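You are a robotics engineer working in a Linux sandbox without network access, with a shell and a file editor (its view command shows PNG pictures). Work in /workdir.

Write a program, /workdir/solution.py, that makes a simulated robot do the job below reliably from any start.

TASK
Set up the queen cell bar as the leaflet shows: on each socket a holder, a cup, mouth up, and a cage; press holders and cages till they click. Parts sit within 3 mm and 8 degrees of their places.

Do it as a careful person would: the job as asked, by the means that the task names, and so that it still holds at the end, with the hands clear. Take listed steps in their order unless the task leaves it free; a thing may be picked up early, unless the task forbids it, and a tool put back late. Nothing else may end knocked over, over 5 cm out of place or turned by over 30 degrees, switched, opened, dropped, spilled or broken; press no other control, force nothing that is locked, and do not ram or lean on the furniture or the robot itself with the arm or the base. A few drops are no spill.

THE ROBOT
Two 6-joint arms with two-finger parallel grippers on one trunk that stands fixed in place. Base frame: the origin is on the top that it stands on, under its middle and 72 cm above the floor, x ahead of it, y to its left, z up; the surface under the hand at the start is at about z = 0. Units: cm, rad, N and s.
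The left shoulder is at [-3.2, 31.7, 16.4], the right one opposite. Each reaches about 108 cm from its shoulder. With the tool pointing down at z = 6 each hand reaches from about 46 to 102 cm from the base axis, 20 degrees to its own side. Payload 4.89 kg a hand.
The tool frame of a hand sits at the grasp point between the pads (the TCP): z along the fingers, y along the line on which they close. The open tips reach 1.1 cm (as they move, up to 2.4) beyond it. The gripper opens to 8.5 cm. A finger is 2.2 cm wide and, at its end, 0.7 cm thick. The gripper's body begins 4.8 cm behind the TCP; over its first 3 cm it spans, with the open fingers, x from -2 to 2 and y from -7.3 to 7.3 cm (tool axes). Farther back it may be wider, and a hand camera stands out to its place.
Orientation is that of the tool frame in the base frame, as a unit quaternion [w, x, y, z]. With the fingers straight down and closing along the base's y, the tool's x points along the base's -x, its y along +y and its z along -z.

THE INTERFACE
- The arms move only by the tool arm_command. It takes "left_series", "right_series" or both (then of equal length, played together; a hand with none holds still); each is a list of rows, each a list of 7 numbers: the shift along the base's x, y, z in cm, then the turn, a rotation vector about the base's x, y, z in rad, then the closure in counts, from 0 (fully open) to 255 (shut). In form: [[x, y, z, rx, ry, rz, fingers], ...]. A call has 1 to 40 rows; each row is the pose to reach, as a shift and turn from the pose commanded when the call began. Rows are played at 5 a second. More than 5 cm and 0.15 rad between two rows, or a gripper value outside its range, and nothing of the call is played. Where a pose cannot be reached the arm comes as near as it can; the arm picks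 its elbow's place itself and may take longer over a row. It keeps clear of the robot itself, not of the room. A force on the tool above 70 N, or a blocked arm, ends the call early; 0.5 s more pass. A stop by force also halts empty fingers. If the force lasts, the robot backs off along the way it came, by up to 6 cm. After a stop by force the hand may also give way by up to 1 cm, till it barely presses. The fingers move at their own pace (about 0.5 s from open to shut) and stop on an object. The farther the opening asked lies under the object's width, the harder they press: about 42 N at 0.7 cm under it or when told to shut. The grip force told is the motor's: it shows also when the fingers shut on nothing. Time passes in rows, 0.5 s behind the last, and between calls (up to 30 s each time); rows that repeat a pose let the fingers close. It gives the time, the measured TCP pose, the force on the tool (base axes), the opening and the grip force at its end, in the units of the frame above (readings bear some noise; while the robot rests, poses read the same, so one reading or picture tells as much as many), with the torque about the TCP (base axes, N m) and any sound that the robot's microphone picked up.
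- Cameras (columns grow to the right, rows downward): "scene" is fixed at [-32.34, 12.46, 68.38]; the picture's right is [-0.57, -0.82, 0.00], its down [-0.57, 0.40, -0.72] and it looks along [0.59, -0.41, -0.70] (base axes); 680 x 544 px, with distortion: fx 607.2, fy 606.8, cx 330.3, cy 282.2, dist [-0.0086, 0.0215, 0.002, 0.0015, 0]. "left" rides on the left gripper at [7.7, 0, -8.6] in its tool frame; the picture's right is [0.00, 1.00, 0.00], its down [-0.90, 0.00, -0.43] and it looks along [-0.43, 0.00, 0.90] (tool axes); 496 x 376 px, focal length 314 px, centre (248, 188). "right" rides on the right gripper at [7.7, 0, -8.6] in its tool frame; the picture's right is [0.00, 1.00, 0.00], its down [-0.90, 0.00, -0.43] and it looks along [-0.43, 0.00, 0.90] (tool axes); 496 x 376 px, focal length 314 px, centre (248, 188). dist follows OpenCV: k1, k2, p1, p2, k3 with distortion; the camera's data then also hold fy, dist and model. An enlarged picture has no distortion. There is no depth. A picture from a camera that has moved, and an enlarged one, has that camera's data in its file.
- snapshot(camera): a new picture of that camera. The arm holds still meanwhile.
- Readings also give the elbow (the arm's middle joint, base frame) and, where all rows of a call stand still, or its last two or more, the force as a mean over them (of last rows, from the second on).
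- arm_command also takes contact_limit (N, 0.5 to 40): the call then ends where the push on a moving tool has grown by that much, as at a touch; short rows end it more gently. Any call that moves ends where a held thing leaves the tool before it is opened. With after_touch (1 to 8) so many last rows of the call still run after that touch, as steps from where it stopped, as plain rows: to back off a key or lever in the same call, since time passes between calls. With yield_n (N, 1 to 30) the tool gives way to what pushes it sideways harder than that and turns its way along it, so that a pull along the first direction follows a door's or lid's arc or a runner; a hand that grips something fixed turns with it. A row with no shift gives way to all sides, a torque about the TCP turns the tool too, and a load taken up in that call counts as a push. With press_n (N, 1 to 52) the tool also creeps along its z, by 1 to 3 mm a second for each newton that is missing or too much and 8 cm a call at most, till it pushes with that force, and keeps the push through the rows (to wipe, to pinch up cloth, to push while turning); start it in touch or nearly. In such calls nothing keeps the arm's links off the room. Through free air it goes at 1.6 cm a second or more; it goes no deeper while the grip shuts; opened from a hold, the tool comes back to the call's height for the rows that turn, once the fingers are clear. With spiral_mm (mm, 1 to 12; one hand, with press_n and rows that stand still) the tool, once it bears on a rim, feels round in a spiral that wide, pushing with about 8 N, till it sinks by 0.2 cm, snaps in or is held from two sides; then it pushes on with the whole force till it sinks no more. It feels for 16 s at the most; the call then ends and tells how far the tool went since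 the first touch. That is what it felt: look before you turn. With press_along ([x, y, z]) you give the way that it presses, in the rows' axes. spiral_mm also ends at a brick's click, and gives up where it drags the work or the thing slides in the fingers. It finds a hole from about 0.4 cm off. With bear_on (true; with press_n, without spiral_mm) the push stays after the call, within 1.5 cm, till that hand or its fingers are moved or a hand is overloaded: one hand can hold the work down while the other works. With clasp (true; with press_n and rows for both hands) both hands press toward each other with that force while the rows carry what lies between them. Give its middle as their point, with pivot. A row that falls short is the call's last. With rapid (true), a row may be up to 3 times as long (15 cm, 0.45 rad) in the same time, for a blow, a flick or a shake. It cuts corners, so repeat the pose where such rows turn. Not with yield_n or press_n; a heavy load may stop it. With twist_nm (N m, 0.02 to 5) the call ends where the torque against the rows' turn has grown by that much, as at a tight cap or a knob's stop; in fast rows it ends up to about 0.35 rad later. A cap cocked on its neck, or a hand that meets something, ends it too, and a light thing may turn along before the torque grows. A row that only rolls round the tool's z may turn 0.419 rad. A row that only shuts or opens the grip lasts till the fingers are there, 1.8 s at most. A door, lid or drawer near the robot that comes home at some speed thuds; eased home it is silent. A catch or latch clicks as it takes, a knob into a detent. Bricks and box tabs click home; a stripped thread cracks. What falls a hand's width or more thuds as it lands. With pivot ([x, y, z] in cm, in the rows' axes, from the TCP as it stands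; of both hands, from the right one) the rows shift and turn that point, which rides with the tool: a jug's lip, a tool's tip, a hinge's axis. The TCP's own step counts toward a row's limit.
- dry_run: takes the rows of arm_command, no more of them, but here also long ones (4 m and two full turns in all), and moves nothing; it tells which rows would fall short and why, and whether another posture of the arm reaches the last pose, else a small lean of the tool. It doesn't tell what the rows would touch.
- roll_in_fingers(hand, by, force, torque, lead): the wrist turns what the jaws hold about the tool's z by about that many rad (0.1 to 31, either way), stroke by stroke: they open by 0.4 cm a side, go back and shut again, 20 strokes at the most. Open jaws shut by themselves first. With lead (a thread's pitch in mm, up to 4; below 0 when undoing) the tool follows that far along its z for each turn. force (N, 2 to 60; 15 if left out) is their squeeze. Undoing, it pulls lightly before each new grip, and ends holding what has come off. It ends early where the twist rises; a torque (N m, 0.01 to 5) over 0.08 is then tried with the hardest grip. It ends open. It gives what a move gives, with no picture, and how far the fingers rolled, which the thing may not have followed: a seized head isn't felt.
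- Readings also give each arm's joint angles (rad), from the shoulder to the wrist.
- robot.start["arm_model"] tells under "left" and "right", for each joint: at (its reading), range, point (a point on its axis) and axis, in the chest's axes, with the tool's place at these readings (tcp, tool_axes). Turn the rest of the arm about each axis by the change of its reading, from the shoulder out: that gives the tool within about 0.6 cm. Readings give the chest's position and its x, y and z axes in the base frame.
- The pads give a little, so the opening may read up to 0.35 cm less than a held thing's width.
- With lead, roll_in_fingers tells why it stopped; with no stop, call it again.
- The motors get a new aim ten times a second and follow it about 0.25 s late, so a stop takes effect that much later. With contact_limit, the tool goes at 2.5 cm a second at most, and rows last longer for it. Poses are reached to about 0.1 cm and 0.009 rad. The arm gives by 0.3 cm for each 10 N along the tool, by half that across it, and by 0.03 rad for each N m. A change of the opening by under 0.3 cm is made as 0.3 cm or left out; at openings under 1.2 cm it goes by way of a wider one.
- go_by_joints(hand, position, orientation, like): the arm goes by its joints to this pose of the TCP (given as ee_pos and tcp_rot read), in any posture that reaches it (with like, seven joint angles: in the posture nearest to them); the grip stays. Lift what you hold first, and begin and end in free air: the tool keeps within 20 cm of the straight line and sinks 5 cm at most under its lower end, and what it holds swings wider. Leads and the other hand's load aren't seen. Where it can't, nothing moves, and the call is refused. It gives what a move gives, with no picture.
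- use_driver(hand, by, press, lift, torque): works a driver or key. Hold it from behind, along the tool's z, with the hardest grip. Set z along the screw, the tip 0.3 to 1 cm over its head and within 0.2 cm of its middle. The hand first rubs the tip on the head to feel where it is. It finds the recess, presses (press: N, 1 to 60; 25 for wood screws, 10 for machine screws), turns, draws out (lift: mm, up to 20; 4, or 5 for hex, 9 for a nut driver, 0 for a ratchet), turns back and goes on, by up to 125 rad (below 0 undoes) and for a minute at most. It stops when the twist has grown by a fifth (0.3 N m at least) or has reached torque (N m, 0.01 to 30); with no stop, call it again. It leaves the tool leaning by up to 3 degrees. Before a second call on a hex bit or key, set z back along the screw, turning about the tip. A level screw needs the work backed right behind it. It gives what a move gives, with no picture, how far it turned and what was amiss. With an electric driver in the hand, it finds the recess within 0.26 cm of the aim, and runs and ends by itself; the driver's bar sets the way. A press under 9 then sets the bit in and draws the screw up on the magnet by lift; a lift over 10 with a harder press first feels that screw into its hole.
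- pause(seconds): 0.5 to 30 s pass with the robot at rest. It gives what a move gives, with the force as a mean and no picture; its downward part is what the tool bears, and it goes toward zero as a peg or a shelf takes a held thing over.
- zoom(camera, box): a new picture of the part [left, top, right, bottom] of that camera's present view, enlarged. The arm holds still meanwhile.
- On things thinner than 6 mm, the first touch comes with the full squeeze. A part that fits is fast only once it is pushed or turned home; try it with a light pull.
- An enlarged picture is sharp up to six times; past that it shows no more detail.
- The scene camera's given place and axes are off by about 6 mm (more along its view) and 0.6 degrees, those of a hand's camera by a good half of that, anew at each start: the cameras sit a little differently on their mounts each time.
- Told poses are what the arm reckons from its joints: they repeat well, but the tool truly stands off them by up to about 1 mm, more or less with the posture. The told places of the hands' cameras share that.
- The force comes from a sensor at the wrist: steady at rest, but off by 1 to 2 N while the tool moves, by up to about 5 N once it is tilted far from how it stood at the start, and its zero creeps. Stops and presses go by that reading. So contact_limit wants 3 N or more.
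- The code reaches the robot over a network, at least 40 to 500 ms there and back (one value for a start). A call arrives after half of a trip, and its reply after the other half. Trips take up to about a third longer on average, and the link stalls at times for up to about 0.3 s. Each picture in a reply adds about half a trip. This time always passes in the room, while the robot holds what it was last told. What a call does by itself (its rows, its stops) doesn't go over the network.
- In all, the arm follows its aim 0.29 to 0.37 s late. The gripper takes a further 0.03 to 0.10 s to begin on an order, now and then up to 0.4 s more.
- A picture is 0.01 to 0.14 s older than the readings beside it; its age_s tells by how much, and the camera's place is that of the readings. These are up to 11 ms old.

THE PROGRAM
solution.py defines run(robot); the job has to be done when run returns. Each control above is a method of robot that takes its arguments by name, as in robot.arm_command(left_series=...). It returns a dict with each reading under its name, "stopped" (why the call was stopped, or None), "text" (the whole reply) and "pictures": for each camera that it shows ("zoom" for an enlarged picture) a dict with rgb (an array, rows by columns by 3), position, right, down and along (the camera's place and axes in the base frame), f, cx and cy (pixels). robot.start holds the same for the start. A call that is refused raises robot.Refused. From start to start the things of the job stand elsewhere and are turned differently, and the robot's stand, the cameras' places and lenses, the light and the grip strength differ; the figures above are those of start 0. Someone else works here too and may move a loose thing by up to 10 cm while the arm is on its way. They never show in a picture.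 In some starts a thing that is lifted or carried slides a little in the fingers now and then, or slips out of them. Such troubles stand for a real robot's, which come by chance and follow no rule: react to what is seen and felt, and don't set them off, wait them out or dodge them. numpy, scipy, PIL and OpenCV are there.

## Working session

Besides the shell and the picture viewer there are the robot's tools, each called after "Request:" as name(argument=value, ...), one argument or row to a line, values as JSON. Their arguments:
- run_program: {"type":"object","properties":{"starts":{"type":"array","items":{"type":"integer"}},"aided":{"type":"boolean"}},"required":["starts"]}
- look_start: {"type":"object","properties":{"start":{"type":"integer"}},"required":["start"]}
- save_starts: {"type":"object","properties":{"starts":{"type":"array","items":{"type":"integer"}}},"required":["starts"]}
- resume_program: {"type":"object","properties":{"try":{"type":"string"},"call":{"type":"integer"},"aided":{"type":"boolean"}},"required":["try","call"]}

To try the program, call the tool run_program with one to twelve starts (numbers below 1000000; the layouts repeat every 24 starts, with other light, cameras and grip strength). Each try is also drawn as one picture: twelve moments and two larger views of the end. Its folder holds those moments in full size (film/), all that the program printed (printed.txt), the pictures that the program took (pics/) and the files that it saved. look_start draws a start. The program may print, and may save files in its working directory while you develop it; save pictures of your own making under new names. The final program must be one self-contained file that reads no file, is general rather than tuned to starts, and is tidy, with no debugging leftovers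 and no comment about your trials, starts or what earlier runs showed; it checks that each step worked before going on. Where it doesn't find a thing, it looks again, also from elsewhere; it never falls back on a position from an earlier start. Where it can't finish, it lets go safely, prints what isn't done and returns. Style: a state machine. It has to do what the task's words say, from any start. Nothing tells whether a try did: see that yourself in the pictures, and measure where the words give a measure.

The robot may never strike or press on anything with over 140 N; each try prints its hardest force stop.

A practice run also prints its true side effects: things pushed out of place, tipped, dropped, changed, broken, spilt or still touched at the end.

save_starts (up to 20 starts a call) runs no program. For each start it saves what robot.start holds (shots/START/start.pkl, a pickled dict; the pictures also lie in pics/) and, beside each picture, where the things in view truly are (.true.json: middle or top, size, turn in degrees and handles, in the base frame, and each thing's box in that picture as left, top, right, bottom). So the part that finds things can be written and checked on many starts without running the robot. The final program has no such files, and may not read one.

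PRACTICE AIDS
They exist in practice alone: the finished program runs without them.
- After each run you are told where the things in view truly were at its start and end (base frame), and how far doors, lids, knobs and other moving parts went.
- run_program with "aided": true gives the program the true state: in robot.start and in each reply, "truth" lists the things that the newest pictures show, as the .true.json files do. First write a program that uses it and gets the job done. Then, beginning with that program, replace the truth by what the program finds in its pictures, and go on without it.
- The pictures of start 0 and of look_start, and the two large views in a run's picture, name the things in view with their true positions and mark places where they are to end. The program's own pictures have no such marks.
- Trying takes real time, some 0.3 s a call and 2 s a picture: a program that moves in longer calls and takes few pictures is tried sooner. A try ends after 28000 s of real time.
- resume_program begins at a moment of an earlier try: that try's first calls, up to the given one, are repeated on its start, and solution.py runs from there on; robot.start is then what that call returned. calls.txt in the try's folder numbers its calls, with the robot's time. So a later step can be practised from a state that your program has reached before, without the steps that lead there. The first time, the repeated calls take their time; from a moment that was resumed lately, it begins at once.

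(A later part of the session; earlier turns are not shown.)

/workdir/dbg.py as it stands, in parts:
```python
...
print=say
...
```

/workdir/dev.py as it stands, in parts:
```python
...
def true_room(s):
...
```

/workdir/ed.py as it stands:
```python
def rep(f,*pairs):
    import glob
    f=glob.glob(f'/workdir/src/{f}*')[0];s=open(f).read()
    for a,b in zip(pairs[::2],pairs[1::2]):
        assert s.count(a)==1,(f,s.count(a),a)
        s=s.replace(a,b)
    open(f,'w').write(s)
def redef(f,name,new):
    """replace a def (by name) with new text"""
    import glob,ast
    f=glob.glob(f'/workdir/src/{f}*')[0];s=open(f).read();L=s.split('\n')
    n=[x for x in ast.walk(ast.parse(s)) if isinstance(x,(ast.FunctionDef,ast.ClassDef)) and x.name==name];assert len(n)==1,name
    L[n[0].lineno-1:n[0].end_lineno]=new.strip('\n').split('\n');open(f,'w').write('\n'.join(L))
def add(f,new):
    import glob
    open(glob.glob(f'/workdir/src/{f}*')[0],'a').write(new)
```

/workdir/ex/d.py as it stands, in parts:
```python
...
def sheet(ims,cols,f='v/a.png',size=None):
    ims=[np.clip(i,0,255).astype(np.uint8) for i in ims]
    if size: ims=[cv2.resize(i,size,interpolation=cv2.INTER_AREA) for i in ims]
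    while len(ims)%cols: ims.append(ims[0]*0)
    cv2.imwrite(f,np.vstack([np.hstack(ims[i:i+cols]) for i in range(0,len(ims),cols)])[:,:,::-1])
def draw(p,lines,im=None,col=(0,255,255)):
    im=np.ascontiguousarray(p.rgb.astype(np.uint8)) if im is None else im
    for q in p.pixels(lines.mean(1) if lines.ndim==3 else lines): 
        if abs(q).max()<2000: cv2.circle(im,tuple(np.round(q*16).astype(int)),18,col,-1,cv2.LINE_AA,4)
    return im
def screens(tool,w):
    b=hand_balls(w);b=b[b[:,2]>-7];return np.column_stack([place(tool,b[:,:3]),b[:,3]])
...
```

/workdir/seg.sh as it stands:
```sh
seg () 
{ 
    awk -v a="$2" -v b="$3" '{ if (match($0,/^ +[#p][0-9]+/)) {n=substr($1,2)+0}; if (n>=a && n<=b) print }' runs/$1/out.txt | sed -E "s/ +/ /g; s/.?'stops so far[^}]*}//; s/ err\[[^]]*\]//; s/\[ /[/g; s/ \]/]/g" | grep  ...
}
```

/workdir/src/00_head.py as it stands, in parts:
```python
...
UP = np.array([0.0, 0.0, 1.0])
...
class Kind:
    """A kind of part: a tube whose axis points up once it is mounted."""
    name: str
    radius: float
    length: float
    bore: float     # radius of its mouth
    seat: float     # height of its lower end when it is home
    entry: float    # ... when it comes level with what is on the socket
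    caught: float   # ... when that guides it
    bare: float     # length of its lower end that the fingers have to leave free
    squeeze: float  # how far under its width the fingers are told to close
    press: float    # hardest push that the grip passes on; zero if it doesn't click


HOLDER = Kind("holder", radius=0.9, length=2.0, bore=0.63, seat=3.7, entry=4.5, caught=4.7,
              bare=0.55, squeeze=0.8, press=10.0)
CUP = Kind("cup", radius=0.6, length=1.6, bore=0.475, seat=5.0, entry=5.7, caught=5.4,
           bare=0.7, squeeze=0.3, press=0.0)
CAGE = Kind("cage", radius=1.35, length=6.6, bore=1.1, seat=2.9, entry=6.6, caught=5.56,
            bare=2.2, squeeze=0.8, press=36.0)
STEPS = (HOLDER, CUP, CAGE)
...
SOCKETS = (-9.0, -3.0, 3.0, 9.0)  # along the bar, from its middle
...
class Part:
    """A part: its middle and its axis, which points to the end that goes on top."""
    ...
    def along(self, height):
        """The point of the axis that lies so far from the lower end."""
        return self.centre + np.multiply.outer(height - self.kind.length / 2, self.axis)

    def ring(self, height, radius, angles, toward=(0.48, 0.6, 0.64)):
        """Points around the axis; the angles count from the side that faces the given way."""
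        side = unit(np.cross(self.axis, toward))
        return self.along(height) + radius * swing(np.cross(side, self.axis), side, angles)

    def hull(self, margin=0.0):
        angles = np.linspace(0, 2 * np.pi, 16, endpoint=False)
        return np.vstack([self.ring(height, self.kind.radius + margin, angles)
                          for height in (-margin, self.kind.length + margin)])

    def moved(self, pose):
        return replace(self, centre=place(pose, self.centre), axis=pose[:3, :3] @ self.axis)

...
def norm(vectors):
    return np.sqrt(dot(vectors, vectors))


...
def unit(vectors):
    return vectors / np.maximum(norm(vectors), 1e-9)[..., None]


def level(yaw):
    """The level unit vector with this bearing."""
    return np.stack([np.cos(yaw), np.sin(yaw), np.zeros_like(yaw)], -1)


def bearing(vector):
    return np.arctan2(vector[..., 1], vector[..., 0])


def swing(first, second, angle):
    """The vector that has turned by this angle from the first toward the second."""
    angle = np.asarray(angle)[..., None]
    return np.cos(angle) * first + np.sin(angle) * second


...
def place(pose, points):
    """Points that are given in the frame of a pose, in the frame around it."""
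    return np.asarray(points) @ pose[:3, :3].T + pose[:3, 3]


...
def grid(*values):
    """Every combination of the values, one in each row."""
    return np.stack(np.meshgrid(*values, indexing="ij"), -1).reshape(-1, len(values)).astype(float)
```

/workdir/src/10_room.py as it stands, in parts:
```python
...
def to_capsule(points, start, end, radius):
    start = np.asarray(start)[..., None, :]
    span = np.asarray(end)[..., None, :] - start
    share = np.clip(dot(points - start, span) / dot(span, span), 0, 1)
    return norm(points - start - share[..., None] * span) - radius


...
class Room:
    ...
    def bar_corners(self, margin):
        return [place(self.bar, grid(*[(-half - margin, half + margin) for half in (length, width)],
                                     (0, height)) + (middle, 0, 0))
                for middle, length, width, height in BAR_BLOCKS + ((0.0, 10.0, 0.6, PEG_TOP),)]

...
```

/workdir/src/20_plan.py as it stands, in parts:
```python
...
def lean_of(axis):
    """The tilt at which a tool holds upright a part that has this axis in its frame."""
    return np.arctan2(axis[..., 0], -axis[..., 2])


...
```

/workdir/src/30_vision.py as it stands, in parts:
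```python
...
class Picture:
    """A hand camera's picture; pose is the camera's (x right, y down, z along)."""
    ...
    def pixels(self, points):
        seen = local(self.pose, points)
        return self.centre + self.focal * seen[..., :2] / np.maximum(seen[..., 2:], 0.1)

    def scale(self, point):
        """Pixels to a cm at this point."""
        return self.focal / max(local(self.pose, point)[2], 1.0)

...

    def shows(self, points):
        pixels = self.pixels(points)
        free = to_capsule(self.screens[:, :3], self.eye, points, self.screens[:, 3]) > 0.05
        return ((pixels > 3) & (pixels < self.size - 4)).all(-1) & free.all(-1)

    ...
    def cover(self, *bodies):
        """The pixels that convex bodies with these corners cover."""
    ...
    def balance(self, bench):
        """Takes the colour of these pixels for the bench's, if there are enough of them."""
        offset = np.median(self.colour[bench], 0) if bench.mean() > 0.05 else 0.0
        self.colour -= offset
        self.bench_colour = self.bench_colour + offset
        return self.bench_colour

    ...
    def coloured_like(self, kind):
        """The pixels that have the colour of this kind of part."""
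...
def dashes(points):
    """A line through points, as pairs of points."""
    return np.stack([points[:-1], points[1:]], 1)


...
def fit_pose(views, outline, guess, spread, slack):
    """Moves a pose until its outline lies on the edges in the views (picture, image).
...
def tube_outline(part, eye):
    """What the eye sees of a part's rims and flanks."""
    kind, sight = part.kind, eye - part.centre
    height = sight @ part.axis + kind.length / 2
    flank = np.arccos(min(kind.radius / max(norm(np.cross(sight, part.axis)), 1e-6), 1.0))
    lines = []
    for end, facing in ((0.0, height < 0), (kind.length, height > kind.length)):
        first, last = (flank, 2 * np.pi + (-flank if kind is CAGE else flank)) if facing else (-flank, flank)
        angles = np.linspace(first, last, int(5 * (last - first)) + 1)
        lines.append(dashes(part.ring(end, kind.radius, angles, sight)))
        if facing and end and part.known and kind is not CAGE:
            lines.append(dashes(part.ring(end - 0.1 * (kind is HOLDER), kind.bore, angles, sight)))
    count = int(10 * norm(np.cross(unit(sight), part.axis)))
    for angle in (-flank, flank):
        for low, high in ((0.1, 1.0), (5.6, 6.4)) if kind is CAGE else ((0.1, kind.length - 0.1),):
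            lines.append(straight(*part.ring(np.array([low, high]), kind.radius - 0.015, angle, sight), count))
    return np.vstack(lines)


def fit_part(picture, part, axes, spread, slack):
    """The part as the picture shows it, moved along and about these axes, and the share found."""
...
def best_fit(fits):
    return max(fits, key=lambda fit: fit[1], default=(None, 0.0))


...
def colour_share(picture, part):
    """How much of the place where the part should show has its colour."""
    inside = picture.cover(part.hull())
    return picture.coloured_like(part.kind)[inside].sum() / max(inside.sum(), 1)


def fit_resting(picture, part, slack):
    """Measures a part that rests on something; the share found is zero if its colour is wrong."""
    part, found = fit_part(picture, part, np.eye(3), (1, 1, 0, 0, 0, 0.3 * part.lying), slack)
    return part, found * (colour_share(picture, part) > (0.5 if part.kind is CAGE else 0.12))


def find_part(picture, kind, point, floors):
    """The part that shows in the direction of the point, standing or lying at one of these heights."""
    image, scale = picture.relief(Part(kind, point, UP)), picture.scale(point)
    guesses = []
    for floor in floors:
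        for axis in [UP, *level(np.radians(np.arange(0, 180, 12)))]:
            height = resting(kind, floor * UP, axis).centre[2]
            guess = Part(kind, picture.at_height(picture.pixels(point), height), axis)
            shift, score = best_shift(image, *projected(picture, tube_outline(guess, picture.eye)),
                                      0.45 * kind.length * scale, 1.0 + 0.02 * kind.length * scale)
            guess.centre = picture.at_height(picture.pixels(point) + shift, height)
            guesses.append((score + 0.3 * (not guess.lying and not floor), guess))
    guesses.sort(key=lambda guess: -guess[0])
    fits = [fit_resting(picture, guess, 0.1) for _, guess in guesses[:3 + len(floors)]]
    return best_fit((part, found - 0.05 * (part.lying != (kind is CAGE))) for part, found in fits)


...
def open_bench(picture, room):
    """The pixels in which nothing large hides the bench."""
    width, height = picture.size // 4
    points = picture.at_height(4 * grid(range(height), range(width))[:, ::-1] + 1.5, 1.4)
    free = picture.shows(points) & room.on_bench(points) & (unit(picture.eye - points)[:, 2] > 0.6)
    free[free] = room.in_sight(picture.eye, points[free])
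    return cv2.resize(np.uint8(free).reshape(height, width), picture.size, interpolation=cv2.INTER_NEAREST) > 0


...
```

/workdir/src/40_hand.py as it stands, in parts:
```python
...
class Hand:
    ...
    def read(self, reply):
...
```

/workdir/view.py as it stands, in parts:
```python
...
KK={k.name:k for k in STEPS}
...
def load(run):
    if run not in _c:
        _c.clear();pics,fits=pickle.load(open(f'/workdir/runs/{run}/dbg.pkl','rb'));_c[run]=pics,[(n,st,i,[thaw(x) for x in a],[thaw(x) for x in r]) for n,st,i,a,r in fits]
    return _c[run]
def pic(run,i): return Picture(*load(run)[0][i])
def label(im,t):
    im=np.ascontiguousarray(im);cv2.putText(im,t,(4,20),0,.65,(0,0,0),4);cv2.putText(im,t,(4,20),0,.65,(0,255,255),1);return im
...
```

```bash
cd /workdir && . ./seg.sh; seg 013_start14 110 128; seg 011_start2 136 150; python3 view.py 3 400 013_start8 222 013_start14 123 013_start7 35 013_start8 44 013_start1 341 013_start14 41
```

```text
 p110 fit_part holder [29.36 -24.39 4.86] [0. 0.01 1.] found 0.82 d[0.07 -0.02 0.16] 0.4deg
 TRUE seated2 holder d[0.11 -0.03 0.] tilt 0 yaw -141.0
APPROACH t=191 #110 [0, 1, 1, 0] loose 10 left holder[7.28 -3.89 1.] [0. 0. 1.] tilt 35 cost 4.3 sock 0 fails 0
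 #111 l n20 at[9.25 -5.01 8.15] F[1.1 -0.4 2.5] w3.29/0 
 p113 fit_resting holder [7.18 -3.77 1.] [0. 0. 1.] found 0.78 d[-0.1 0.12 0.] 0.0deg
 p113 with_ends_told [0. 0. 1.] True
PICK t=201 #113 [0, 1, 1, 0] loose 10 
 #114 l n11 at[7.81 -4.02 3.2] F[0.6 -0.3 2.8] w3.29/0 
 #115 l n1 at[7.72 -4.05 3.23] F[0.9 -0.3 3.1] w1.8/32 low[7.14 -3.71 0.03] 
 TRUE ref holder d[-0.04 0.01 -0.03] tilt 0 yaw 151.0
 #117 l n4 at[9.18 -4.84 8.17] F[1. 0.2 1.7] w1.8/32 low[8.6 -4.5 4.97] 
ALIGN t=209 #117 [0, 1, 1, 0] loose 9 
 #118 l n14 at[21.28 -15.46 8.68] F[0.2 0.3 2.1] w1.8/32 low[20.83 -15.96 5.48] 
 p119 bar False [27.16 -22.26] -44.87
 TRUE held holder d[0.02 -0.04 0.04] tilt 1 yaw -133.0
 p120 fit_part holder [20.77 -15.96 5.97] [-0.04 -0.03 1.] found 0.66 d[-0.01 0.01 -0.49] 3.0deg
 p120 fit_part holder [20.78 -15.96 5.96] [-0.04 -0.04 1.] found 0.66 d[0.01 -0. -0.] 0.4deg
 #121 l n1 at[21.39 -15.32 9.92] F[-0.3 0.4 1.] w1.76/32 low[20.8 -15.86 6.27] 
 p122 bar False [27.16 -22.26] -44.87
 TRUE held holder d[0.04 -0.1 0.47] tilt 8 yaw -122.0
 p123 fit_part holder [20.77 -15.91 7.04] [-0.05 -0.06 1.] found 0.48 d[0.01 -0.01 -0.19] 4.0deg
 p123 fit_part holder [20.75 -15.93 7.03] [-0.03 -0.04 1.] found 0.48 d[-0.02 -0.02 -0.01] 1.6deg
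PUT_DOWN t=215 #123 [0, 1, 1, 0] loose 9 
 #124 l n25 at[20.98 -3.71 8.67] F[-0.8 1. -0.9] w1.76/32 low[21.74 -4.47 4.92] 
 #125 l n8 at[22. -1.48 8.85] F[-2. 1.7 -2.7] w1.76/32 low[22.87 -0.97 5.08] 
LET_GO t=224 #125 [0, 1, 1, 0] loose 9 
 #126 l n15 at[22.02 -1.5 3.77] F[-2.2 2.4 -1.8] w1.76/32 low[22.89 -0.99 -0.] 
 #127 l n1 at[22.02 -1.5 3.77] F[-1.8 2.4 -1.9] w3.29/0 low[22.89 -0.99 -0.] 
 #128 l n4 at[22.02 -1.51 8.73] F[-2. 2.3 -2.8] w3.29/0 
APPROACH t=232 #128 [0, 1, 1, 0] loose 10 left holder[22.87 -0.98 1.] [0. -0. 1.] tilt 0 cost 1.2 sock 0 fails 1.5
 #136 r n4 at[36.05 24.86 8.02] F[0.3 0. -0.8] w1.75 low[36.02 24.86 4.97] 
ALIGN t=214 #136 [0, 0, 0, 0] loose 10 
 #137 r n7 at[28.47 9.09 8.88] F[-2.1 -0.3 10.2] w1.75 low[28.42 9.11 5.83] 
 p138 bar True [28.38 0.06] -90.08
 TRUE held holder d[0.08 -0.01 0.07] tilt 4 yaw -79.0
 p139 fit_part holder [28.46 9.13 6.79] [0. -0.01 1.] found 0.60 d[0.05 0.02 -0.03] 0.1deg
INSERT t=217 #139 [0, 0, 0, 0] loose 10 
 #140 r n1 at[28.47 9.12 8.56] F[-2.8 -1.2 22.6] w1.75 low[28.49 9.15 5.48] {'heard': 'snap'}
 #141 r n9 at[28.44 9.07 8.] F[-0.1 -0.3 1.3] w1.75 low[28.46 9.09 4.92] {'stopped': 'touch'}
 #142 r n1 at[28.32 9.02 8.6] F[-0.2 0.3 -0.5] w1.75 low[28.33 9.04 5.52] 
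ALIGN t=221 #142 [0, 0, 0, 0] loose 10 
 #143 r n3 at[28.38 9.07 8.6] F[-0.2 -0.2 -0.4] w1.75 low[28.39 9.09 5.52] 
 p144 bar True [28.41 0.07] -90.19
 TRUE held holder d[-0.11 -0.09 0.79] tilt 4 yaw -77.0
 p145 fit_part holder [29. 9.08 6.08] [-0. 0. 1.] found 0.43 d[0.59 -0.01 -0.43] 0.0deg
 #146 r n1 at[27.9 9.06 9.] F[0. 0.2 -0.5] w1.75 low[28.49 9.06 5.49] 
 p147 bar True [28.41 0.06] -90.15
 TRUE held holder d[-0.73 -0.05 1.21] tilt 4 yaw -77.0
 p148 fit_part holder [28.49 9.05 6.51] [0. 0. 1.] found 0.42 d[-0.03 -0.01 0.02] 0.0deg
INSERT t=224 #148 [0, 0, 0, 0] loose 10 
 #149 r n1 at[27.83 9.01 8.38] F[-0.1 0.6 0.2] w1.75 low[28.39 9.01 4.89] 
 #150 r n6 at[27.79 9.07 8.04] F[-0.2 -0.1 0.9] w1.75 low[28.35 9.07 4.55] {'stopped': 'touch'}
```

View /workdir/v/a.png

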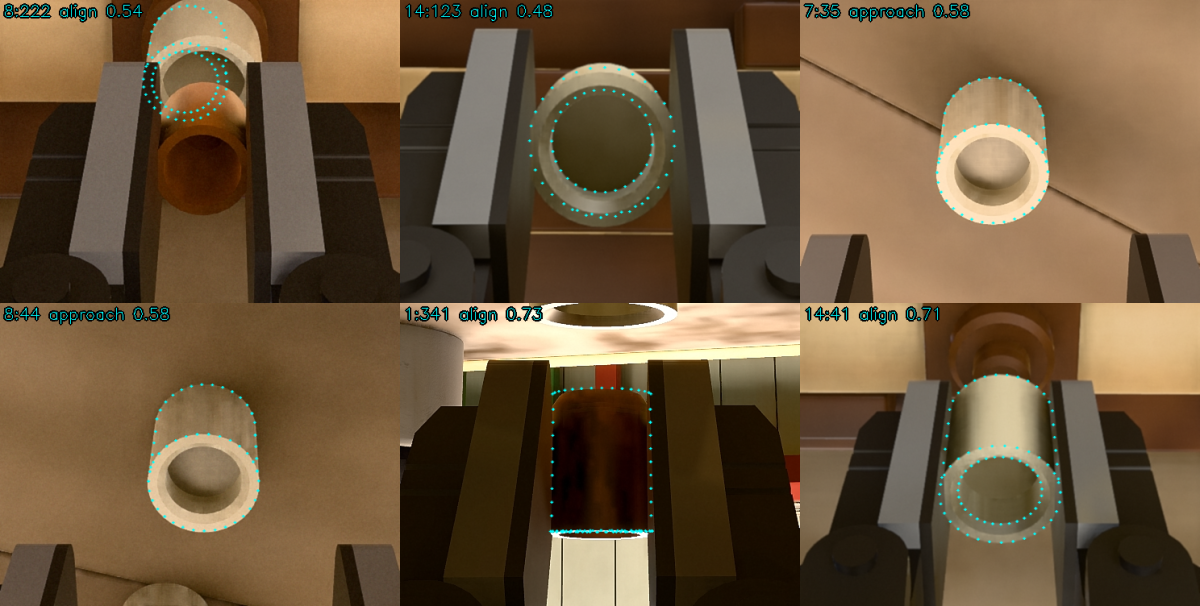

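```bash
cd /workdir && cat > ex/f1.py <<'E'
exec(open('/workdir/view.py').read().split("if __name__")[0])
D=[]
for run in sorted(sum([glob.glob(f'runs/{p}_*/dbg.pkl') for p in sys.argv[1:]],[])):
    run=run.split('/')[1];pics,fits=load(run);s=int(run.split('start')[1]);T=true_room(s).loose
    first=min([i for n,st,i,a,r in fits if st=='approach']+[9999])
    for n,st,i,a,r in fits:
        if n=='find_part' and i<first:
            p=pic(run,i);k=a[0]
            near=[t for t in T if t.kind is k and norm(p.pixels(t.centre)-p.pixels(a[1]))/p.scale(a[1])<0.6*k.length]
            D.append((run,i,pics[i],k.name,a[1],a[2],(near[0].centre,near[0].axis) if near else None,(r[0].centre,r[0].axis,r[1])))
pickle.dump(D,open('/tmp/find.pkl','wb'))
for k in STEPS:
    for lab in(1,0):
        E=[d for d in D if d[3]==k.name and (d[6] is not None)==lab]
        print(k.name,lab,len(E),np.percentile([d[7][2] for d in E],[0,5,25,50,75,95,100]) if E else '')
        print('   ',[(d[0][4:],d[1],round(float(d[7][2]),2)) for d in E if (d[7][2]<.7 if lab else d[7][2]>.6)])
E
python3 ex/f1.py 011 012 013
```

```text
holder 1 73 [0.81 0.94 0.96 0.98 0.98 1.   1.  ]
    []
holder 0 334 [0.   0.   0.28 0.51 0.6  0.72 1.  ]
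    [('start14', 27, 0.96), ('start15', 30, 0.65), ('start15', 38, 0.6), ('start16', 38, 0.62), ('start16', 43, 0.63), ('start16', 46, 0.78), ('start16', 53, 0.62), ('start16', 71, 0.62), ('start16', 78, 0.6), ('start16', 104, 0.71), ('start16', 115, 0.68), ('start16', 119, 0.66), ('start16', 120, 0.6), ('start16', 140, 0.6), ('start16', 147, 0.67), ('start16', 153, 0.62), ('start16', 163, 0.62), ('start16', 167, 0.64), ('start16', 174, 0.65), ('start16', 175, 0.66), ('start16', 189, 0.62), ('start16', 198, 0.63), ('start16', 207, 0.63), ('start16', 218, 0.86), ('start16', 224, 0.67), ('start16', 240, 0.84), ('start16', 260, 0.63), ('start16', 261, 0.62), ('start16', 271, 0.66), ('start16', 291, 0.63), ('start16', 292, 0.66), ('start16', 302, 0.62), ('start16', 315, 0.62), ('start16', 318, 0.63), ('start16', 319, 0.66), ('start16', 326, 0.65), ('start16', 329, 0.66), ('start16', 335, 0.6), ('start16', 338, 0.63), ('start16', 341, 0.6), ('start16', 369, 0.64), ('start16', 385, 0.65), ('start16', 400, 0.6), ('start16', 404, 0.65), ('start16', 405, 0.66), ('start16', 408, 0.63), ('start16', 411, 0.66), ('start16', 423, 0.69), ('start16', 440, 0.78), ('start16', 447, 0.63), ('start16', 463, 0.89), ('start16', 466, 0.66), ('start16', 471, 0.6), ('start16', 497, 0.62), ('start16', 510, 0.6), ('start16', 515, 0.86), ('start16', 520, 0.67), ('start17', 33, 0.66), ('start18', 28, 0.96), ('start18', 29, 0.96), ('start18', 31, 0.65), ('start19', 18, 0.77), ('start2', 19, 0.63), ('start0', 44, 0.65), ('start0', 50, 0.63), ('start1', 31, 0.62), ('start1', 100, 0.66), ('start1', 101, 0.71), ('start1', 115, 0.62), ('start1', 118, 0.63), ('start1', 121, 0.6), ('start14', 27, 0.96), ('start14', 28, 0.63), ('start20', 28, 0.84), ('start20', 33, 0.96), ('start20', 40, 0.69), ('start20', 65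, 0.7), ('start20', 93, 0.63), ('start23', 14, 0.98), ('start23', 33, 0.72), ('start3', 18, 0.62), ('start3', 37, 0.62), ('start3', 38, 0.63), ('start4', 17, 1.0), ('start4', 26, 0.96), ('start4', 27, 0.62), ('start5', 19, 0.62), ('start9', 16, 0.62), ('start9', 33, 0.63)]
cup 1 82 [0.53 0.81 0.87 0.91 0.98 1.   1.  ]
    [('start20', 20, 0.53), ('start20', 21, 0.69)]
cup 0 4 [0.54 0.61 0.86 0.98 1.   1.   1.  ]
    [('start17', 22, 0.96), ('start18', 18, 1.0), ('start4', 30, 1.0)]
cage 1 111 [0.   0.48 0.65 0.86 0.94 0.97 1.  ]
    [('start14', 23, 0.68), ('start15', 27, 0.0), ('start15', 40, 0.68), ('start16', 23, 0.58), ('start17', 25, 0.68), ('start18', 22, 0.7), ('start19', 23, 0.64), ('start19', 25, 0.0), ('start19', 29, 0.65), ('start2', 24, 0.61), ('start2', 25, 0.7), ('start2', 30, 0.64), ('start2', 34, 0.7), ('start0', 23, 0.47), ('start1', 23, 0.48), ('start1', 37, 0.62), ('start1', 47, 0.5), ('start1', 67, 0.57), ('start1', 86, 0.47), ('start1', 125, 0.65), ('start14', 23, 0.67), ('start20', 22, 0.65), ('start23', 21, 0.56), ('start23', 34, 0.67), ('start3', 22, 0.61), ('start3', 23, 0.62), ('start3', 32, 0.51), ('start4', 20, 0.67), ('start4', 21, 0.56), ('start4', 23, 0.0), ('start4', 31, 0.61), ('start4', 34, 0.57), ('start4', 41, 0.58), ('start4', 44, 0.59), ('start4', 48, 0.0), ('start4', 52, 0.66), ('start6', 24, 0.65), ('start7', 22, 0.68), ('start7', 24, 0.62), ('start8', 20, 0.68)]
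cage 0 2 [0.1  0.14 0.29 0.48 0.67 0.82 0.85]
    [('start8', 19, 0.85)]
```

```bash
cd /workdir && cat > ex/f2.py <<'E'
exec(open('/workdir/view.py').read().split("if __name__")[0])
D=pickle.load(open('/tmp/find.pkl','rb'));ims=[]
for d in [d for d in D if d[3]=='cage' and d[7][2]<.6][:15]+[d for d in D if d[3]=='holder' and d[6] is None and .7<d[7][2]<.95][::2][:5]:
    p=Picture(*d[2]);im=d[2][0]['rgb'].copy();part=Part(KK[d[3]],*d[7][:2]);draw(p,tube_outline(part,p.eye),im);ims.append(label(im,f'{d[0][9:]}:{d[1]} {d[7][2]:.2f} c{colour_share(p,part):.2f}'))
sheet(ims,5,size=(300,228))
E
python3 ex/f2.py
```

```text
(no output)
```

View /workdir/v/a.png

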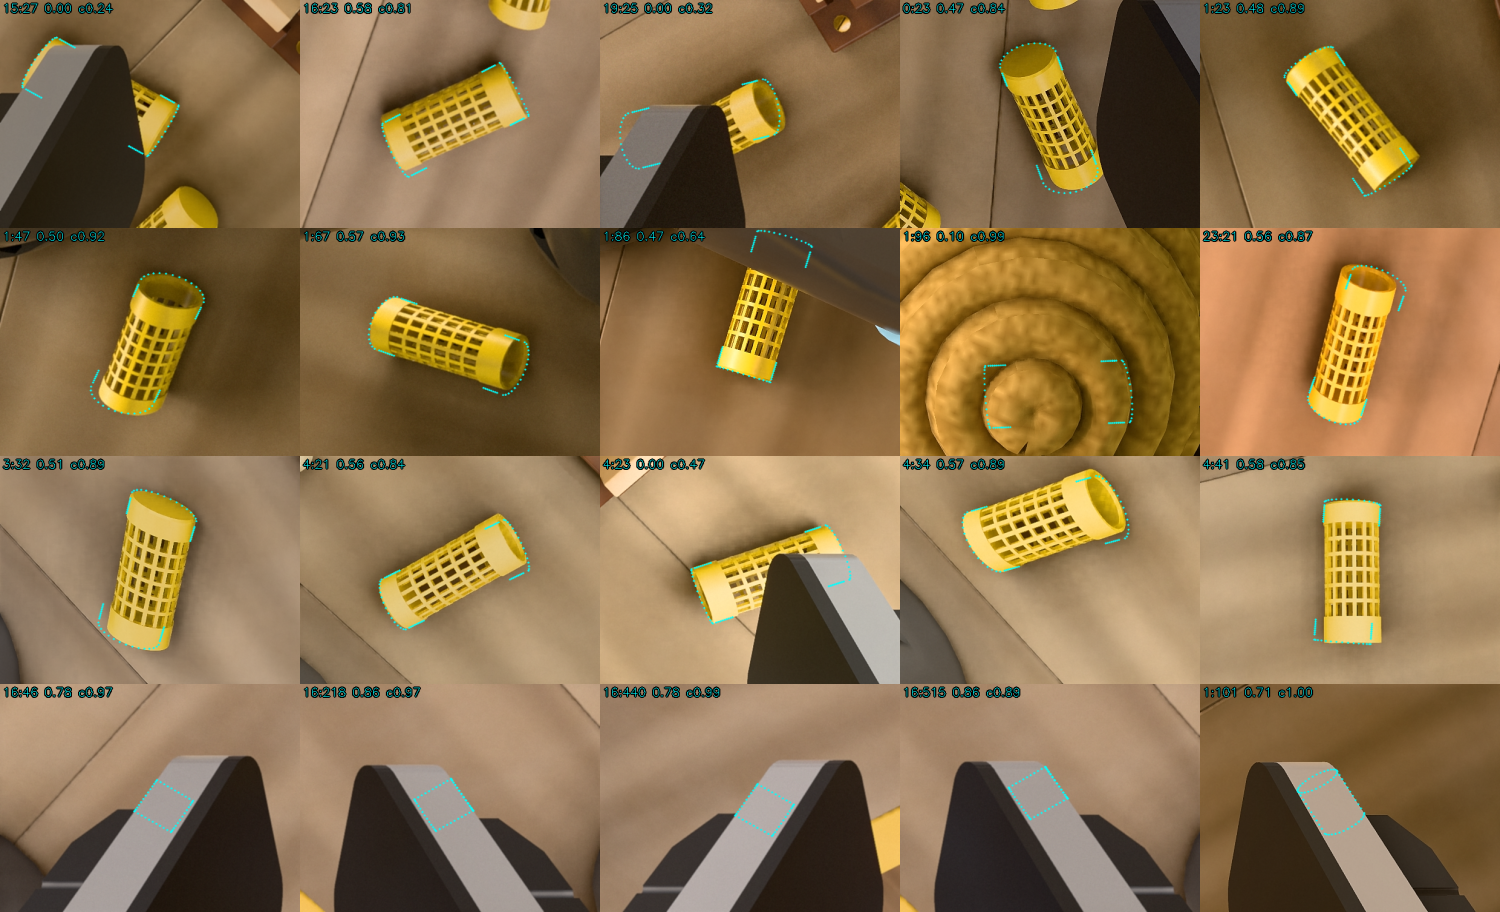

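```bash
cd /workdir && python3 - <<'E'
from ed import *
rep('00','''    bore: float     # radius of its mouth
''','''    bore: float     # radius of its mouth
    bevel: float    # of the edge at its lower end
''','''HOLDER = Kind("holder", radius=0.9, length=2.0, bore=0.63, seat=3.7, entry=4.5, caught=4.7,
              bare=0.55, squeeze=0.8, press=10.0)
CUP = Kind("cup", radius=0.6, length=1.6, bore=0.475, seat=5.0, entry=5.7, caught=5.4,
           bare=0.7, squeeze=0.3, press=0.0)
CAGE = Kind("cage", radius=1.35, length=6.6, bore=1.1, seat=2.9, entry=6.6, caught=5.56,
            bare=2.2, squeeze=0.8, press=36.0)''','''HOLDER = Kind("holder", radius=0.9, length=2.0, bore=0.63, bevel=0.0,
              seat=3.7, entry=4.5, caught=4.7, bare=0.55, squeeze=0.8, press=10.0)
CUP = Kind("cup", radius=0.6, length=1.6, bore=0.475, bevel=0.13,
           seat=5.0, entry=5.7, caught=5.4, bare=0.7, squeeze=0.3, press=0.0)
CAGE = Kind("cage", radius=1.35, length=6.6, bore=1.1, bevel=0.0,
            seat=2.9, entry=6.6, caught=5.56, bare=2.2, squeeze=0.8, press=36.0)''')
rep('30','''    def shows(self, points):
        pixels = self.pixels(points)
        free = to_capsule(self.screens[:, :3], self.eye, points, self.screens[:, 3]) > 0.05
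''','''    def shows(self, points, margin=0.05):
        pixels = self.pixels(points)
        free = to_capsule(self.screens[:, :3], self.eye, points, self.screens[:, 3]) > margin
''','free = picture.shows(points) & room','free = picture.shows(points, 0.3) & room',
'''        lines.append(dashes(part.ring(end, kind.radius, angles, sight)))
''','''        edge = (kind.bevel, kind.radius) if unit(sight) @ part.axis > 0.7 else (0.0, kind.radius - kind.bevel)
        lines.append(dashes(part.ring(*((end, kind.radius) if end else edge), angles, sight)))
''')
redef('30','fit_resting','''
def fit_resting(picture, part, slack):
    """Measures a part that rests on something; the share found is zero if its colour is wrong."""
    guesses = [replace(part, axis=swing(part.axis, np.cross(UP, part.axis), turn))
               for turn in ((0.0, -0.06, 0.06) if part.lying else (0.0,))]
    part, found = best_fit(fit_part(picture, guess, np.eye(3), (1, 1, 0, 0, 0, 0.3 * part.lying), slack)
                           for guess in guesses)
    return part, found * (colour_share(picture, part) > (0.5 if part.kind is CAGE else 0.12))
''')
E
cat > ex/f3.py <<'E'
exec(open('/workdir/view.py').read().split("if __name__")[0])
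from multiprocessing import Pool
D=pickle.load(open('/tmp/find.pkl','rb'))
def job(d):
    t=time.process_time();p=Picture(*d[2]);part,f=find_part(p,KK[d[3]],d[4],d[5]);return f,part.lying,time.process_time()-t
for k in STEPS:
    E=[d for d in D if d[3]==k.name and d[6] is not None]
    with Pool(2) as P: r=np.array(P.map(job,E))
    print(k.name,len(E),np.percentile(r[:,0],[0,5,25,50,75,100]),'wrong',(r[:,1]!=(k is CAGE)).sum(),'t',r[:,2].mean(),[(d[0][4:],d[1],round(float(f),2)) for d,f in zip(E,r[:,0]) if f<.75])
E
cat > ex/h5.py <<'E'
exec(open('/workdir/view.py').read().split("if __name__")[0])
R,H=pickle.load(open('/tmp/held.pkl','rb'))
def fit(p,tool,g,slack,rot=0.03):
    g=g.moved(tool);j=tool[:3,1];ax=np.column_stack([np.cross(j,g.axis),j,g.axis])
    q,f=fit_part(p,g,ax,(0.4,0.05,0.4,0,rot,0),slack);return q.moved(np.linalg.inv(tool)),f
out={k.name:[] for k in STEPS}
for run,i,pd,(kn,c,ax),tool,t in R:
    h=[x for x in H if x[0]==run and i<x[1]<i+8]
    if not h or h[0][5]['tilt']>90: continue
    h=h[0];g=Part(KK[kn],c,ax,True).moved(np.linalg.inv(tool))
    r,f=fit(Picture(*pd),tool,g,0.3,0.003);s,f2=fit(Picture(*h[2]),h[4],r,0.1)
    out[kn].append([*(r.centre-g.centre),f,*(s.along(0.)-r.along(0.)),np.degrees(np.cross(r.axis,s.axis)[1]),f2])
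    o=np.array(out[kn][-1])
    if norm(o[4:7])>.15 or min(f,f2)<.6: print(run,i,h[1],kn,round(np.degrees(lean_of(g.axis))),o)
for k,v in out.items(): v=np.array(v);print(k,len(v),'\n med',np.median(v,0),'\n mad',1.48*np.median(abs(v-np.median(v,0)),0))
E
export OMP_NUM_THREADS=1; python3 ex/f3.py; python3 ex/h5.py
```

```text
holder 73 [0.81 0.94 0.96 0.98 0.98 1.  ] wrong 0 t 0.6034916579178085 []
cup 82 [0.63 0.96 0.97 0.98 1.   1.  ] wrong 2 t 0.7662362897926831 [('start14', 18, 0.68), ('start14', 18, 0.63), ('start7', 19, 0.64)]
cage 111 [0.   0.7  0.85 0.92 0.95 1.  ] wrong 0 t 0.8370400867657659 [('start15', 27, 0.0), ('start19', 25, 0.0), ('start1', 23, 0.73), ('start1', 37, 0.68), ('start1', 62, 0.71), ('start1', 86, 0.47), ('start20', 25, 0.71), ('start4', 23, 0.0), ('start4', 48, 0.0)]
011_start14 268 273 cage -51 [ 0.05  0.05 -0.02  0.77 -0.02  0.    0.04  1.    0.47]
011_start15 323 327 cage -45 [ 0.04  0.01 -0.02  0.91  0.03 -0.02 -0.11  0.34  0.58]
011_start17 273 277 cage -51 [ 0.02 -0.05 -0.02  0.75  0.08  0.02 -0.3   6.65  0.55]
011_start17 317 322 cage -51 [ 0.04  0.04  0.03  0.7   0.01 -0.   -0.13  1.86  0.53]
011_start17 352 356 cage -33 [-0.01 -0.04  0.03  0.65 -0.11 -0.   -0.11 -8.55  0.76]
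011_start19 280 284 cage -51 [ 0.01  0.02  0.02  0.8  -0.04  0.01  0.16  1.29  0.75]
013_start1 292 296 cup 0 [ 0.09  0.02 -0.1   0.94 -0.01 -0.    0.15 -0.31  0.87]
013_start1 405 409 cup -28 [ 0.21  0.   -0.21  0.77 -0.07 -0.01  0.16 -1.75  0.76]
013_start14 34 38 holder 0 [ 0.02 -0.02  0.08  0.64 -0.27 -0.01  0.22  1.99  0.69]
013_start14 248 252 cup -18 [-0.07 -0.02  0.1   0.69  0.12 -0.   -0.13  0.38  0.73]
013_start14 283 288 cage -51 [ 0.02  0.05 -0.07  0.7  -0.04  0.    0.05  0.28  0.48]
013_start14 305 309 cage -57 [ 0.06  0.04 -0.05  0.67  0.   -0.01  0.02  0.79  0.56]
013_start20 348 352 cage -45 [ 0.03  0.02  0.    0.7  -0.03 -0.01  0.18  1.55  0.7 ]
013_start23 156 160 holder -27 [-0.09 -0.02  0.19  0.56 -0.    0.    0.01  0.36  0.58]
013_start4 229 233 cup -18 [ 0.06 -0.01 -0.09  0.81  0.02  0.    0.18  0.09  0.82]
013_start7 708 712 cage -51 [ 0.04 -0.05 -0.05  0.91 -0.05 -0.01  0.15  1.65  0.86]
013_start8 301 305 cage -57 [ 0.01 -0.01 -0.02  0.73 -0.05 -0.    0.15  0.56  0.75]
013_start9 269 274 cage -51 [-0.02 -0.02  0.03  0.75  0.05 -0.   -0.04  4.33  0.55]
holder 73 
 med [ 0.    0.    0.01  0.79  0.01  0.   -0.    0.07  0.79] 
 mad [0.03 0.02 0.06 0.09 0.01 0.   0.02 0.21 0.09]
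cup 75 
 med [ 0.02 -0.01 -0.02  0.83 -0.01  0.    0.01 -0.17  0.81] 
 mad [0.04 0.02 0.07 0.05 0.01 0.   0.02 0.18 0.05]
cage 52 
 med [ 0.03  0.    0.    0.73 -0.02 -0.    0.03  0.96  0.69] 
 mad [0.03 0.03 0.04 0.07 0.03 0.01 0.04 1.01 0.06]
```

```bash
cd /workdir && python3 - <<'E'
from ed import *
rep('30','''def find_part(picture''','''def fit_held(picture, part, jaws, slides=(0.0,)):
    """Measures a part between jaws that close along this line; it may have slid or swung in them."""
    axes = np.column_stack([np.cross(jaws, part.axis), jaws, part.axis])
    across = unit(np.cross(jaws, picture.eye - part.centre))
    fits = [fit_part(picture, replace(part, centre=part.centre + slide * across), axes,
                     (0.4, 0.05, 0.4, 0, 0, 0), 0.12) for slide in slides]
    slid = max(fits, key=lambda fit: fit[1] - 0.15 * norm(fit[0].centre - part.centre))
    swung = fit_part(picture, slid[0], axes, (0.4, 0.05, 0.4, 0, 0.05, 0), 0.12)
    return swung if swung[1] > slid[1] + 0.2 else slid


def find_part(picture''')
E
cat > ex/h6.py <<'E'
exec(open('/workdir/view.py').read().split("if __name__")[0])
from multiprocessing import Pool
R,H=pickle.load(open('/tmp/held.pkl','rb'))
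def job(n):
    run,i,pd,(kn,c,ax),tool,t=R[n];rng=np.random.default_rng(n)
    h=[x for x in H if x[0]==run and i<x[1]<i+8]
    if not h or h[0][5]['tilt']>90: return
    h=h[0];g=Part(KK[kn],c,ax,True)
    r,f=fit_held(Picture(*pd),g,tool[:3,1],np.linspace(-.2,.2,3));r=r.moved(np.linalg.inv(tool));o=[]
    for m in(0,.3,.6):
        a=rng.uniform(0,6.28);g=replace(r,centre=r.centre+m*np.array([np.cos(a),0,np.sin(a)]))
        s,f2=fit_held(Picture(*h[2]),g.moved(h[4]),h[4][:3,1],np.linspace(-.8,.8,9));s=s.moved(np.linalg.inv(h[4]))
        o+=[*(s.along(0.)-r.along(0.))[[0,2]],np.degrees(np.cross(r.axis,s.axis)[1]),f2]
    return run,i,h[1],kn,round(np.degrees(lean_of(r.axis))),np.array([f]+o)
with Pool(2) as P: O=[o for o in P.map(job,range(len(R))) if o]
for o in O:
    v=o[5][1:].reshape(3,4)
    if abs(v[:,0]).max()>.12 or abs(v[:,1]).max()>.2 or v[:,3].min()<.5: print(*o)
for k in KK:
    v=np.array([o[5] for o in O if o[3]==k]);print(k,len(v),'\n med',np.median(v,0),'\n mad',1.48*np.median(abs(v-np.median(v,0)),0))
E
export OMP_NUM_THREADS=1; time python3 ex/h6.py
```

```text
011_start14 268 273 cage -51 [ 0.77 -0.04  0.16  0.    0.53 -0.04  0.16  0.    0.52 -0.02  0.03  0.    0.48]
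011_start14 290 295 cage -45 [ 0.67 -0.03  0.04 -0.    0.75 -0.09  0.24 -0.    0.67 -0.03  0.04 -0.    0.75]
011_start15 296 300 cage -51 [ 0.81 -0.07  0.1   0.    0.61 -0.11  0.25  0.    0.67 -0.07  0.1   0.    0.62]
011_start17 273 277 cage -51 [ 0.75 -0.1  -0.11  0.    0.56 -0.1  -0.12  0.    0.56 -0.47  0.22  0.    0.41]
011_start19 259 263 cage -45 [ 0.67 -0.   -0.02  0.    0.62 -0.05  0.16  0.    0.64  0.05 -0.2   0.    0.55]
011_start19 280 284 cage -51 [ 0.8  -0.08  0.21 -0.    0.72 -0.08  0.2  -0.    0.73 -0.08  0.21 -0.    0.72]
011_start2 135 139 holder 0 [ 0.79  0.22 -0.24 -0.    0.73 -0.2   0.36 -0.    0.6  -0.2   0.36 -0.    0.6 ]
011_start2 372 376 cage -45 [ 0.67 -0.05  0.07  0.    0.7  -0.09  0.23  0.    0.72 -0.05  0.07  0.    0.73]
013_start14 34 38 holder 0 [ 0.63  0.01 -0.31  0.    0.64  0.01 -0.31  0.    0.64  0.01 -0.31  0.    0.64]
013_start23 65 69 holder 0 [ 0.81 -0.    0.01 -0.    0.77 -0.01  0.01 -0.    0.77 -0.26  0.47 -0.    0.69]
013_start23 156 160 holder -27 [ 0.56 -0.    0.    0.    0.58 -0.    0.    0.    0.58 -0.32  0.3   0.    0.58]
013_start23 291 295 cage -45 [ 0.72 -0.05  0.05  0.    0.77 -0.05  0.05  0.    0.77 -0.09  0.21  0.    0.75]
013_start6 436 440 cage -45 [ 0.83 -0.12  0.27 -0.    0.73 -0.07  0.09 -0.    0.69 -0.07  0.09 -0.    0.69]
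013_start7 686 690 cage -45 [ 0.69 -0.09  0.22  0.    0.69 -0.09  0.23  0.    0.7  -0.03 -0.01  0.    0.66]
013_start7 708 712 cage -51 [ 0.91 -0.1   0.2  -0.    0.89 -0.1   0.2  -0.    0.89 -0.1   0.2  -0.    0.89]
013_start8 272 276 cup -33 [ 0.67 -0.    0.01 -0.    0.77 -0.01  0.02 -0.    0.76 -1.49 -0.49 -0.    0.83]
holder 73 
 med [ 0.8   0.01 -0.01  0.    0.8   0.01 -0.01  0.    0.79  0.01 -0.01  0.    0.79] 
 mad [0.08 0.01 0.02 0.   0.09 0.01 0.02 0.   0.1  0.01 0.02 0.   0.09]
cup 75 
 med [ 0.83 -0.01  0.01  0.    0.81 -0.01  0.01  0.    0.81 -0.01  0.01  0.    0.81] 
 mad [0.05 0.01 0.01 0.   0.04 0.01 0.02 0.   0.05 0.01 0.02 0.   0.04]
cage 52 
 med [ 0.73 -0.04  0.05  0.    0.67 -0.04  0.07  0.    0.67 -0.04  0.05  0.    0.67] 
 mad [0.06 0.02 0.04 0.   0.06 0.02 0.06 0.   0.05 0.03 0.04 0.   0.06]
real	2m27.780s
user	4m41.893s
sys	0m2.667s
```

```bash
cd /workdir && cat > ex/b1.py <<'E'
exec(open('/workdir/view.py').read().split("if __name__")[0])
from multiprocessing import Pool
def job(run):
    pics,fits=load(run);O=[];bar=None;ref=None;pend=None
    for n,st,i,a,r in fits:
        if n=='ref': ref=(i,a);pend=None
        if n=='bar' and st=='align': bar=(i,r[0])
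        if n=='held' and ref and a[2] and a[2]['tilt']<90: pend=(bar,i,a);ref=None
        if n=='seat' and st=='verify' and pend and a[0]:
            (bi,B),hi,(g,tool,t)=pend;pend=None;S=np.array(a[0]['centre'])
            if norm((S-g.centre)[:2])>1: continue
            p=pic(run,bi);B2,f=fit_pose([(p,p.rgb)],bar_outline,B,(.5,.5,.3,0,0,.01),.2)
            if f<.5: continue
            q,f2=fit_held(pic(run,hi),g,tool[:3,1],(-.2,0,.2))
            k=np.argmin([norm((place(B,[x,0,0])-S)[:2]) for x in SOCKETS]);u=level(bearing(tool[:3,0]));v=np.cross(UP,u)
            eb=[(place(b,[SOCKETS[k],0,0])-S) for b in(B,B2)];eh=[x.centre-t['centre'] for x in(g,q)]
            O.append((STEPS.index(g.kind),*[(h-b)@u for h in eh for b in eb],*[(h-eb[0])@v for h in eh],B2[2,3],eh[1][2],eb[0]@u,eb[1]@u,f))
    return run,np.array(O)
with Pool(2) as P: R=P.map(job,[r.split('/')[1] for r in sorted(glob.glob('runs/01[13]_*/dbg.pkl'))])
A=np.vstack([o for r,o in R if len(o)])
print('hover-fix hover-free seen-fix seen-free | y hover, y seen | barz heldz | barerr fix, free')
for k in range(3): v=A[A[:,0]==k,1:];print(k,len(v),'mean',v.mean(0),'\n     std ',v.std(0))
for r,o in R:
    if len(o): print(r,o[:,7],o[:,1].mean().round(2),o[:,2].mean().round(2))
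E
export OMP_NUM_THREADS=1; time python3 ex/b1.py
```

```text
hover-fix hover-free seen-fix seen-free | y hover, y seen | barz heldz | barerr fix, free
0 71 mean [-0.01 -0.03 -0.   -0.02  0.    0.    0.03 -0.   -0.    0.02  0.97] 
     std  [0.06 0.06 0.09 0.09 0.05 0.05 0.07 0.07 0.08 0.08 0.07]
1 66 mean [-0.01 -0.03  0.01 -0.   -0.   -0.    0.03 -0.   -0.01  0.    0.98] 
     std  [0.06 0.07 0.08 0.07 0.05 0.05 0.04 0.07 0.07 0.07 0.06]
2 51 mean [-0.06 -0.12 -0.11 -0.17  0.03  0.03  0.05 -0.02  0.04  0.1   0.96] 
     std  [0.08 0.07 0.1  0.09 0.06 0.05 0.04 0.06 0.08 0.07 0.07]
011_start13 [-0.01  0.03 -0.01  0.01 -0.02  0.02 -0.02 -0.    0.09  0.1 ] -0.01 -0.04
011_start14 [-0.03 -0.05 -0.04  0.   -0.02 -0.04 -0.02  0.11  0.03  0.1 ] -0.03 -0.05
011_start15 [ 0.    0.02  0.   -0.01  0.   -0.    0.01  0.01  0.09  0.05  0.06] -0.03 -0.06
011_start17 [0.01 0.04 0.05 0.44 0.05 0.03 0.04 0.08 0.06 0.04 0.09 0.08] -0.02 -0.07
011_start18 [-0.02 -0.02 -0.02 -0.06 -0.02 -0.02  0.09  0.03] -0.05 -0.06
011_start19 [ 0.01 -0.01  0.01 -0.02 -0.01 -0.01  0.01  0.04 -0.03] -0.02 -0.02
011_start2 [0.03 0.07 0.1  0.08 0.06 0.08 0.08 0.08 0.06 0.03 0.04 0.03 0.05] -0.07 -0.1
013_start0 [0.04 0.07 0.07 0.03 0.05 0.06 0.05 0.06 0.05 0.06 0.04 0.02] 0.01 -0.04
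013_start1 [ 0.09  0.07  0.07  0.05  0.09  0.05  0.06 -0.04 -0.01  0.01] -0.01 -0.02
013_start14 [ 0.    0.01 -0.03 -0.03 -0.03 -0.02 -0.02  0.02  0.09  0.1   0.09] -0.01 -0.05
013_start20 [0.04 0.05 0.03] -0.08 -0.11
013_start23 [ 0.05 -0.    0.01  0.    0.02  0.01  0.01  0.01  0.02  0.06] -0.01 -0.02
013_start3 [-0.01  0.    0.03  0.03  0.02  0.01  0.03  0.05  0.04  0.05  0.02] -0.03 -0.05
013_start4 [-0.   -0.    0.   -0.    0.01  0.01  0.02 -0.02  0.06  0.01] -0.01 -0.02
013_start5 [-0.02  0.03  0.01  0.07  0.06  0.06  0.07  0.03  0.08  0.06  0.06  0.05] -0.03 -0.07
013_start6 [-0.03 -0.04 -0.03 -0.02 -0.08  0.08] -0.05 -0.05
013_start7 [0.09 0.11 0.07 0.06 0.04 0.07 0.06 0.01 0.07 0.08] -0.02 -0.07
013_start8 [0.09 0.08 0.11 0.12 0.08 0.16 0.13 0.06 0.05 0.06] -0.02 -0.09
013_start9 [ 0.05  0.1   0.07  0.1   0.11  0.07  0.07  0.07  0.03 -0.04] -0.0 -0.03
real	0m25.677s
user	0m45.826s
sys	0m1.933s
```

```bash
cd /workdir && cat > ex/m1.py <<'E'
exec(open('/workdir/view.py').read().split("if __name__")[0])
ims=[]
for s in(0,1,3,5,7,8,9,23):
    run=f'013_start{s}';pics,fits=load(run);room=true_room(s);room.bar=[f for f in fits if f[0]=='bar'][-1][4][0]
    for i in [i for i in sorted(pics) if pics[i][0]['f']<330 and i>12]:
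        p=pic(run,i)
        if p.shows(room.bar_corners(0)[0]).all(): break
    bar=p.cover(*room.bar_corners(.3));p.balance(p.cover(place(room.bar,grid((-40,40),(-25,15),[0])))&~bar)
    led=place(room.bar,grid(np.linspace(-10,10,41),(-3.4,-2.9,2.9,3.4),[1.2]));c=p.read(p.colour,led)
    cups=[t for t in room.loose if t.kind is CUP and p.shows(t.centre)];m=p.cover(*[t.hull(.3) for t in cups])&p.coloured_like(CUP)
    pl=p.read(p.colour,place(room.bar,grid(SOCKETS,(-1.1,0,1.1),[2.9,4.4])))
    print(s,'ledge',np.percentile(c,50,0),np.percentile(c,98,0),'plate',np.percentile(pl,50,0),'cup',np.percentile(p.colour[m],30,0),np.percentile(p.colour[m],70,0))
    pts=place(room.bar,grid(np.arange(-8,8,.08),np.arange(-22,22,.08),[1.5])[:,[1,0,2]]).reshape(200,-1,3)
    im=p.read(p.rgb,pts);im2=im.copy();im2[p.read(p.coloured_like(CUP),pts)>.5]=(255,0,255);im2[p.read(p.coloured_like(HOLDER),pts)>.5]=(0,255,255);ims+=[im,im2]
sheet(ims,4,size=(385,140))
E
python3 ex/m1.py
```

```text
0 ledge [ 0.22  0.1  -0.58] [ 0.28  0.2  -0.45] plate [ 0.23  0.16 -0.57] cup [ 0.2   0.28 -0.61] [ 0.36  0.49 -0.29]
1 ledge [ 0.28  0.38 -0.76] [ 0.34  0.58 -0.2 ] plate [ 0.24  0.2  -0.28] cup [ 0.22  0.55 -0.42] [ 0.29  0.78 -0.22]
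3 ledge [ 0.21  0.03 -0.5 ] [ 0.29  0.17 -0.35] plate [ 0.24  0.13 -0.49] cup [ 0.18  0.19 -0.41] [ 0.34  0.52 -0.1 ]
5 ledge [ 0.34  0.49 -0.78] [ 0.38  0.65 -0.5 ] plate [ 0.28  0.41 -0.54] cup [ 0.23  0.38 -0.51] [ 0.34  0.59 -0.24]
7 ledge [ 0.18  0.03 -0.42] [ 0.26  0.17 -0.28] plate [ 0.23  0.16 -0.48] cup [ 0.21  0.24 -0.62] [ 0.38  0.64 -0.23]
8 ledge [ 0.18  0.08 -0.47] [ 0.27  0.28 -0.3 ] plate [ 0.24  0.24 -0.56] cup [ 0.18  0.13 -0.81] [ 0.39  0.23 -0.25]
9 ledge [ 0.27  0.22 -0.63] [ 0.33  0.39 -0.48] plate [ 0.28  0.33 -0.56] cup [ 0.21  0.36 -0.51] [ 0.35  0.77 -0.25]
23 ledge [ 0.26  0.23 -0.59] [ 0.31  0.35 -0.44] plate [ 0.25  0.31 -0.58] cup [ 0.19  0.26 -0.45] [ 0.33  0.56 -0.12]
```

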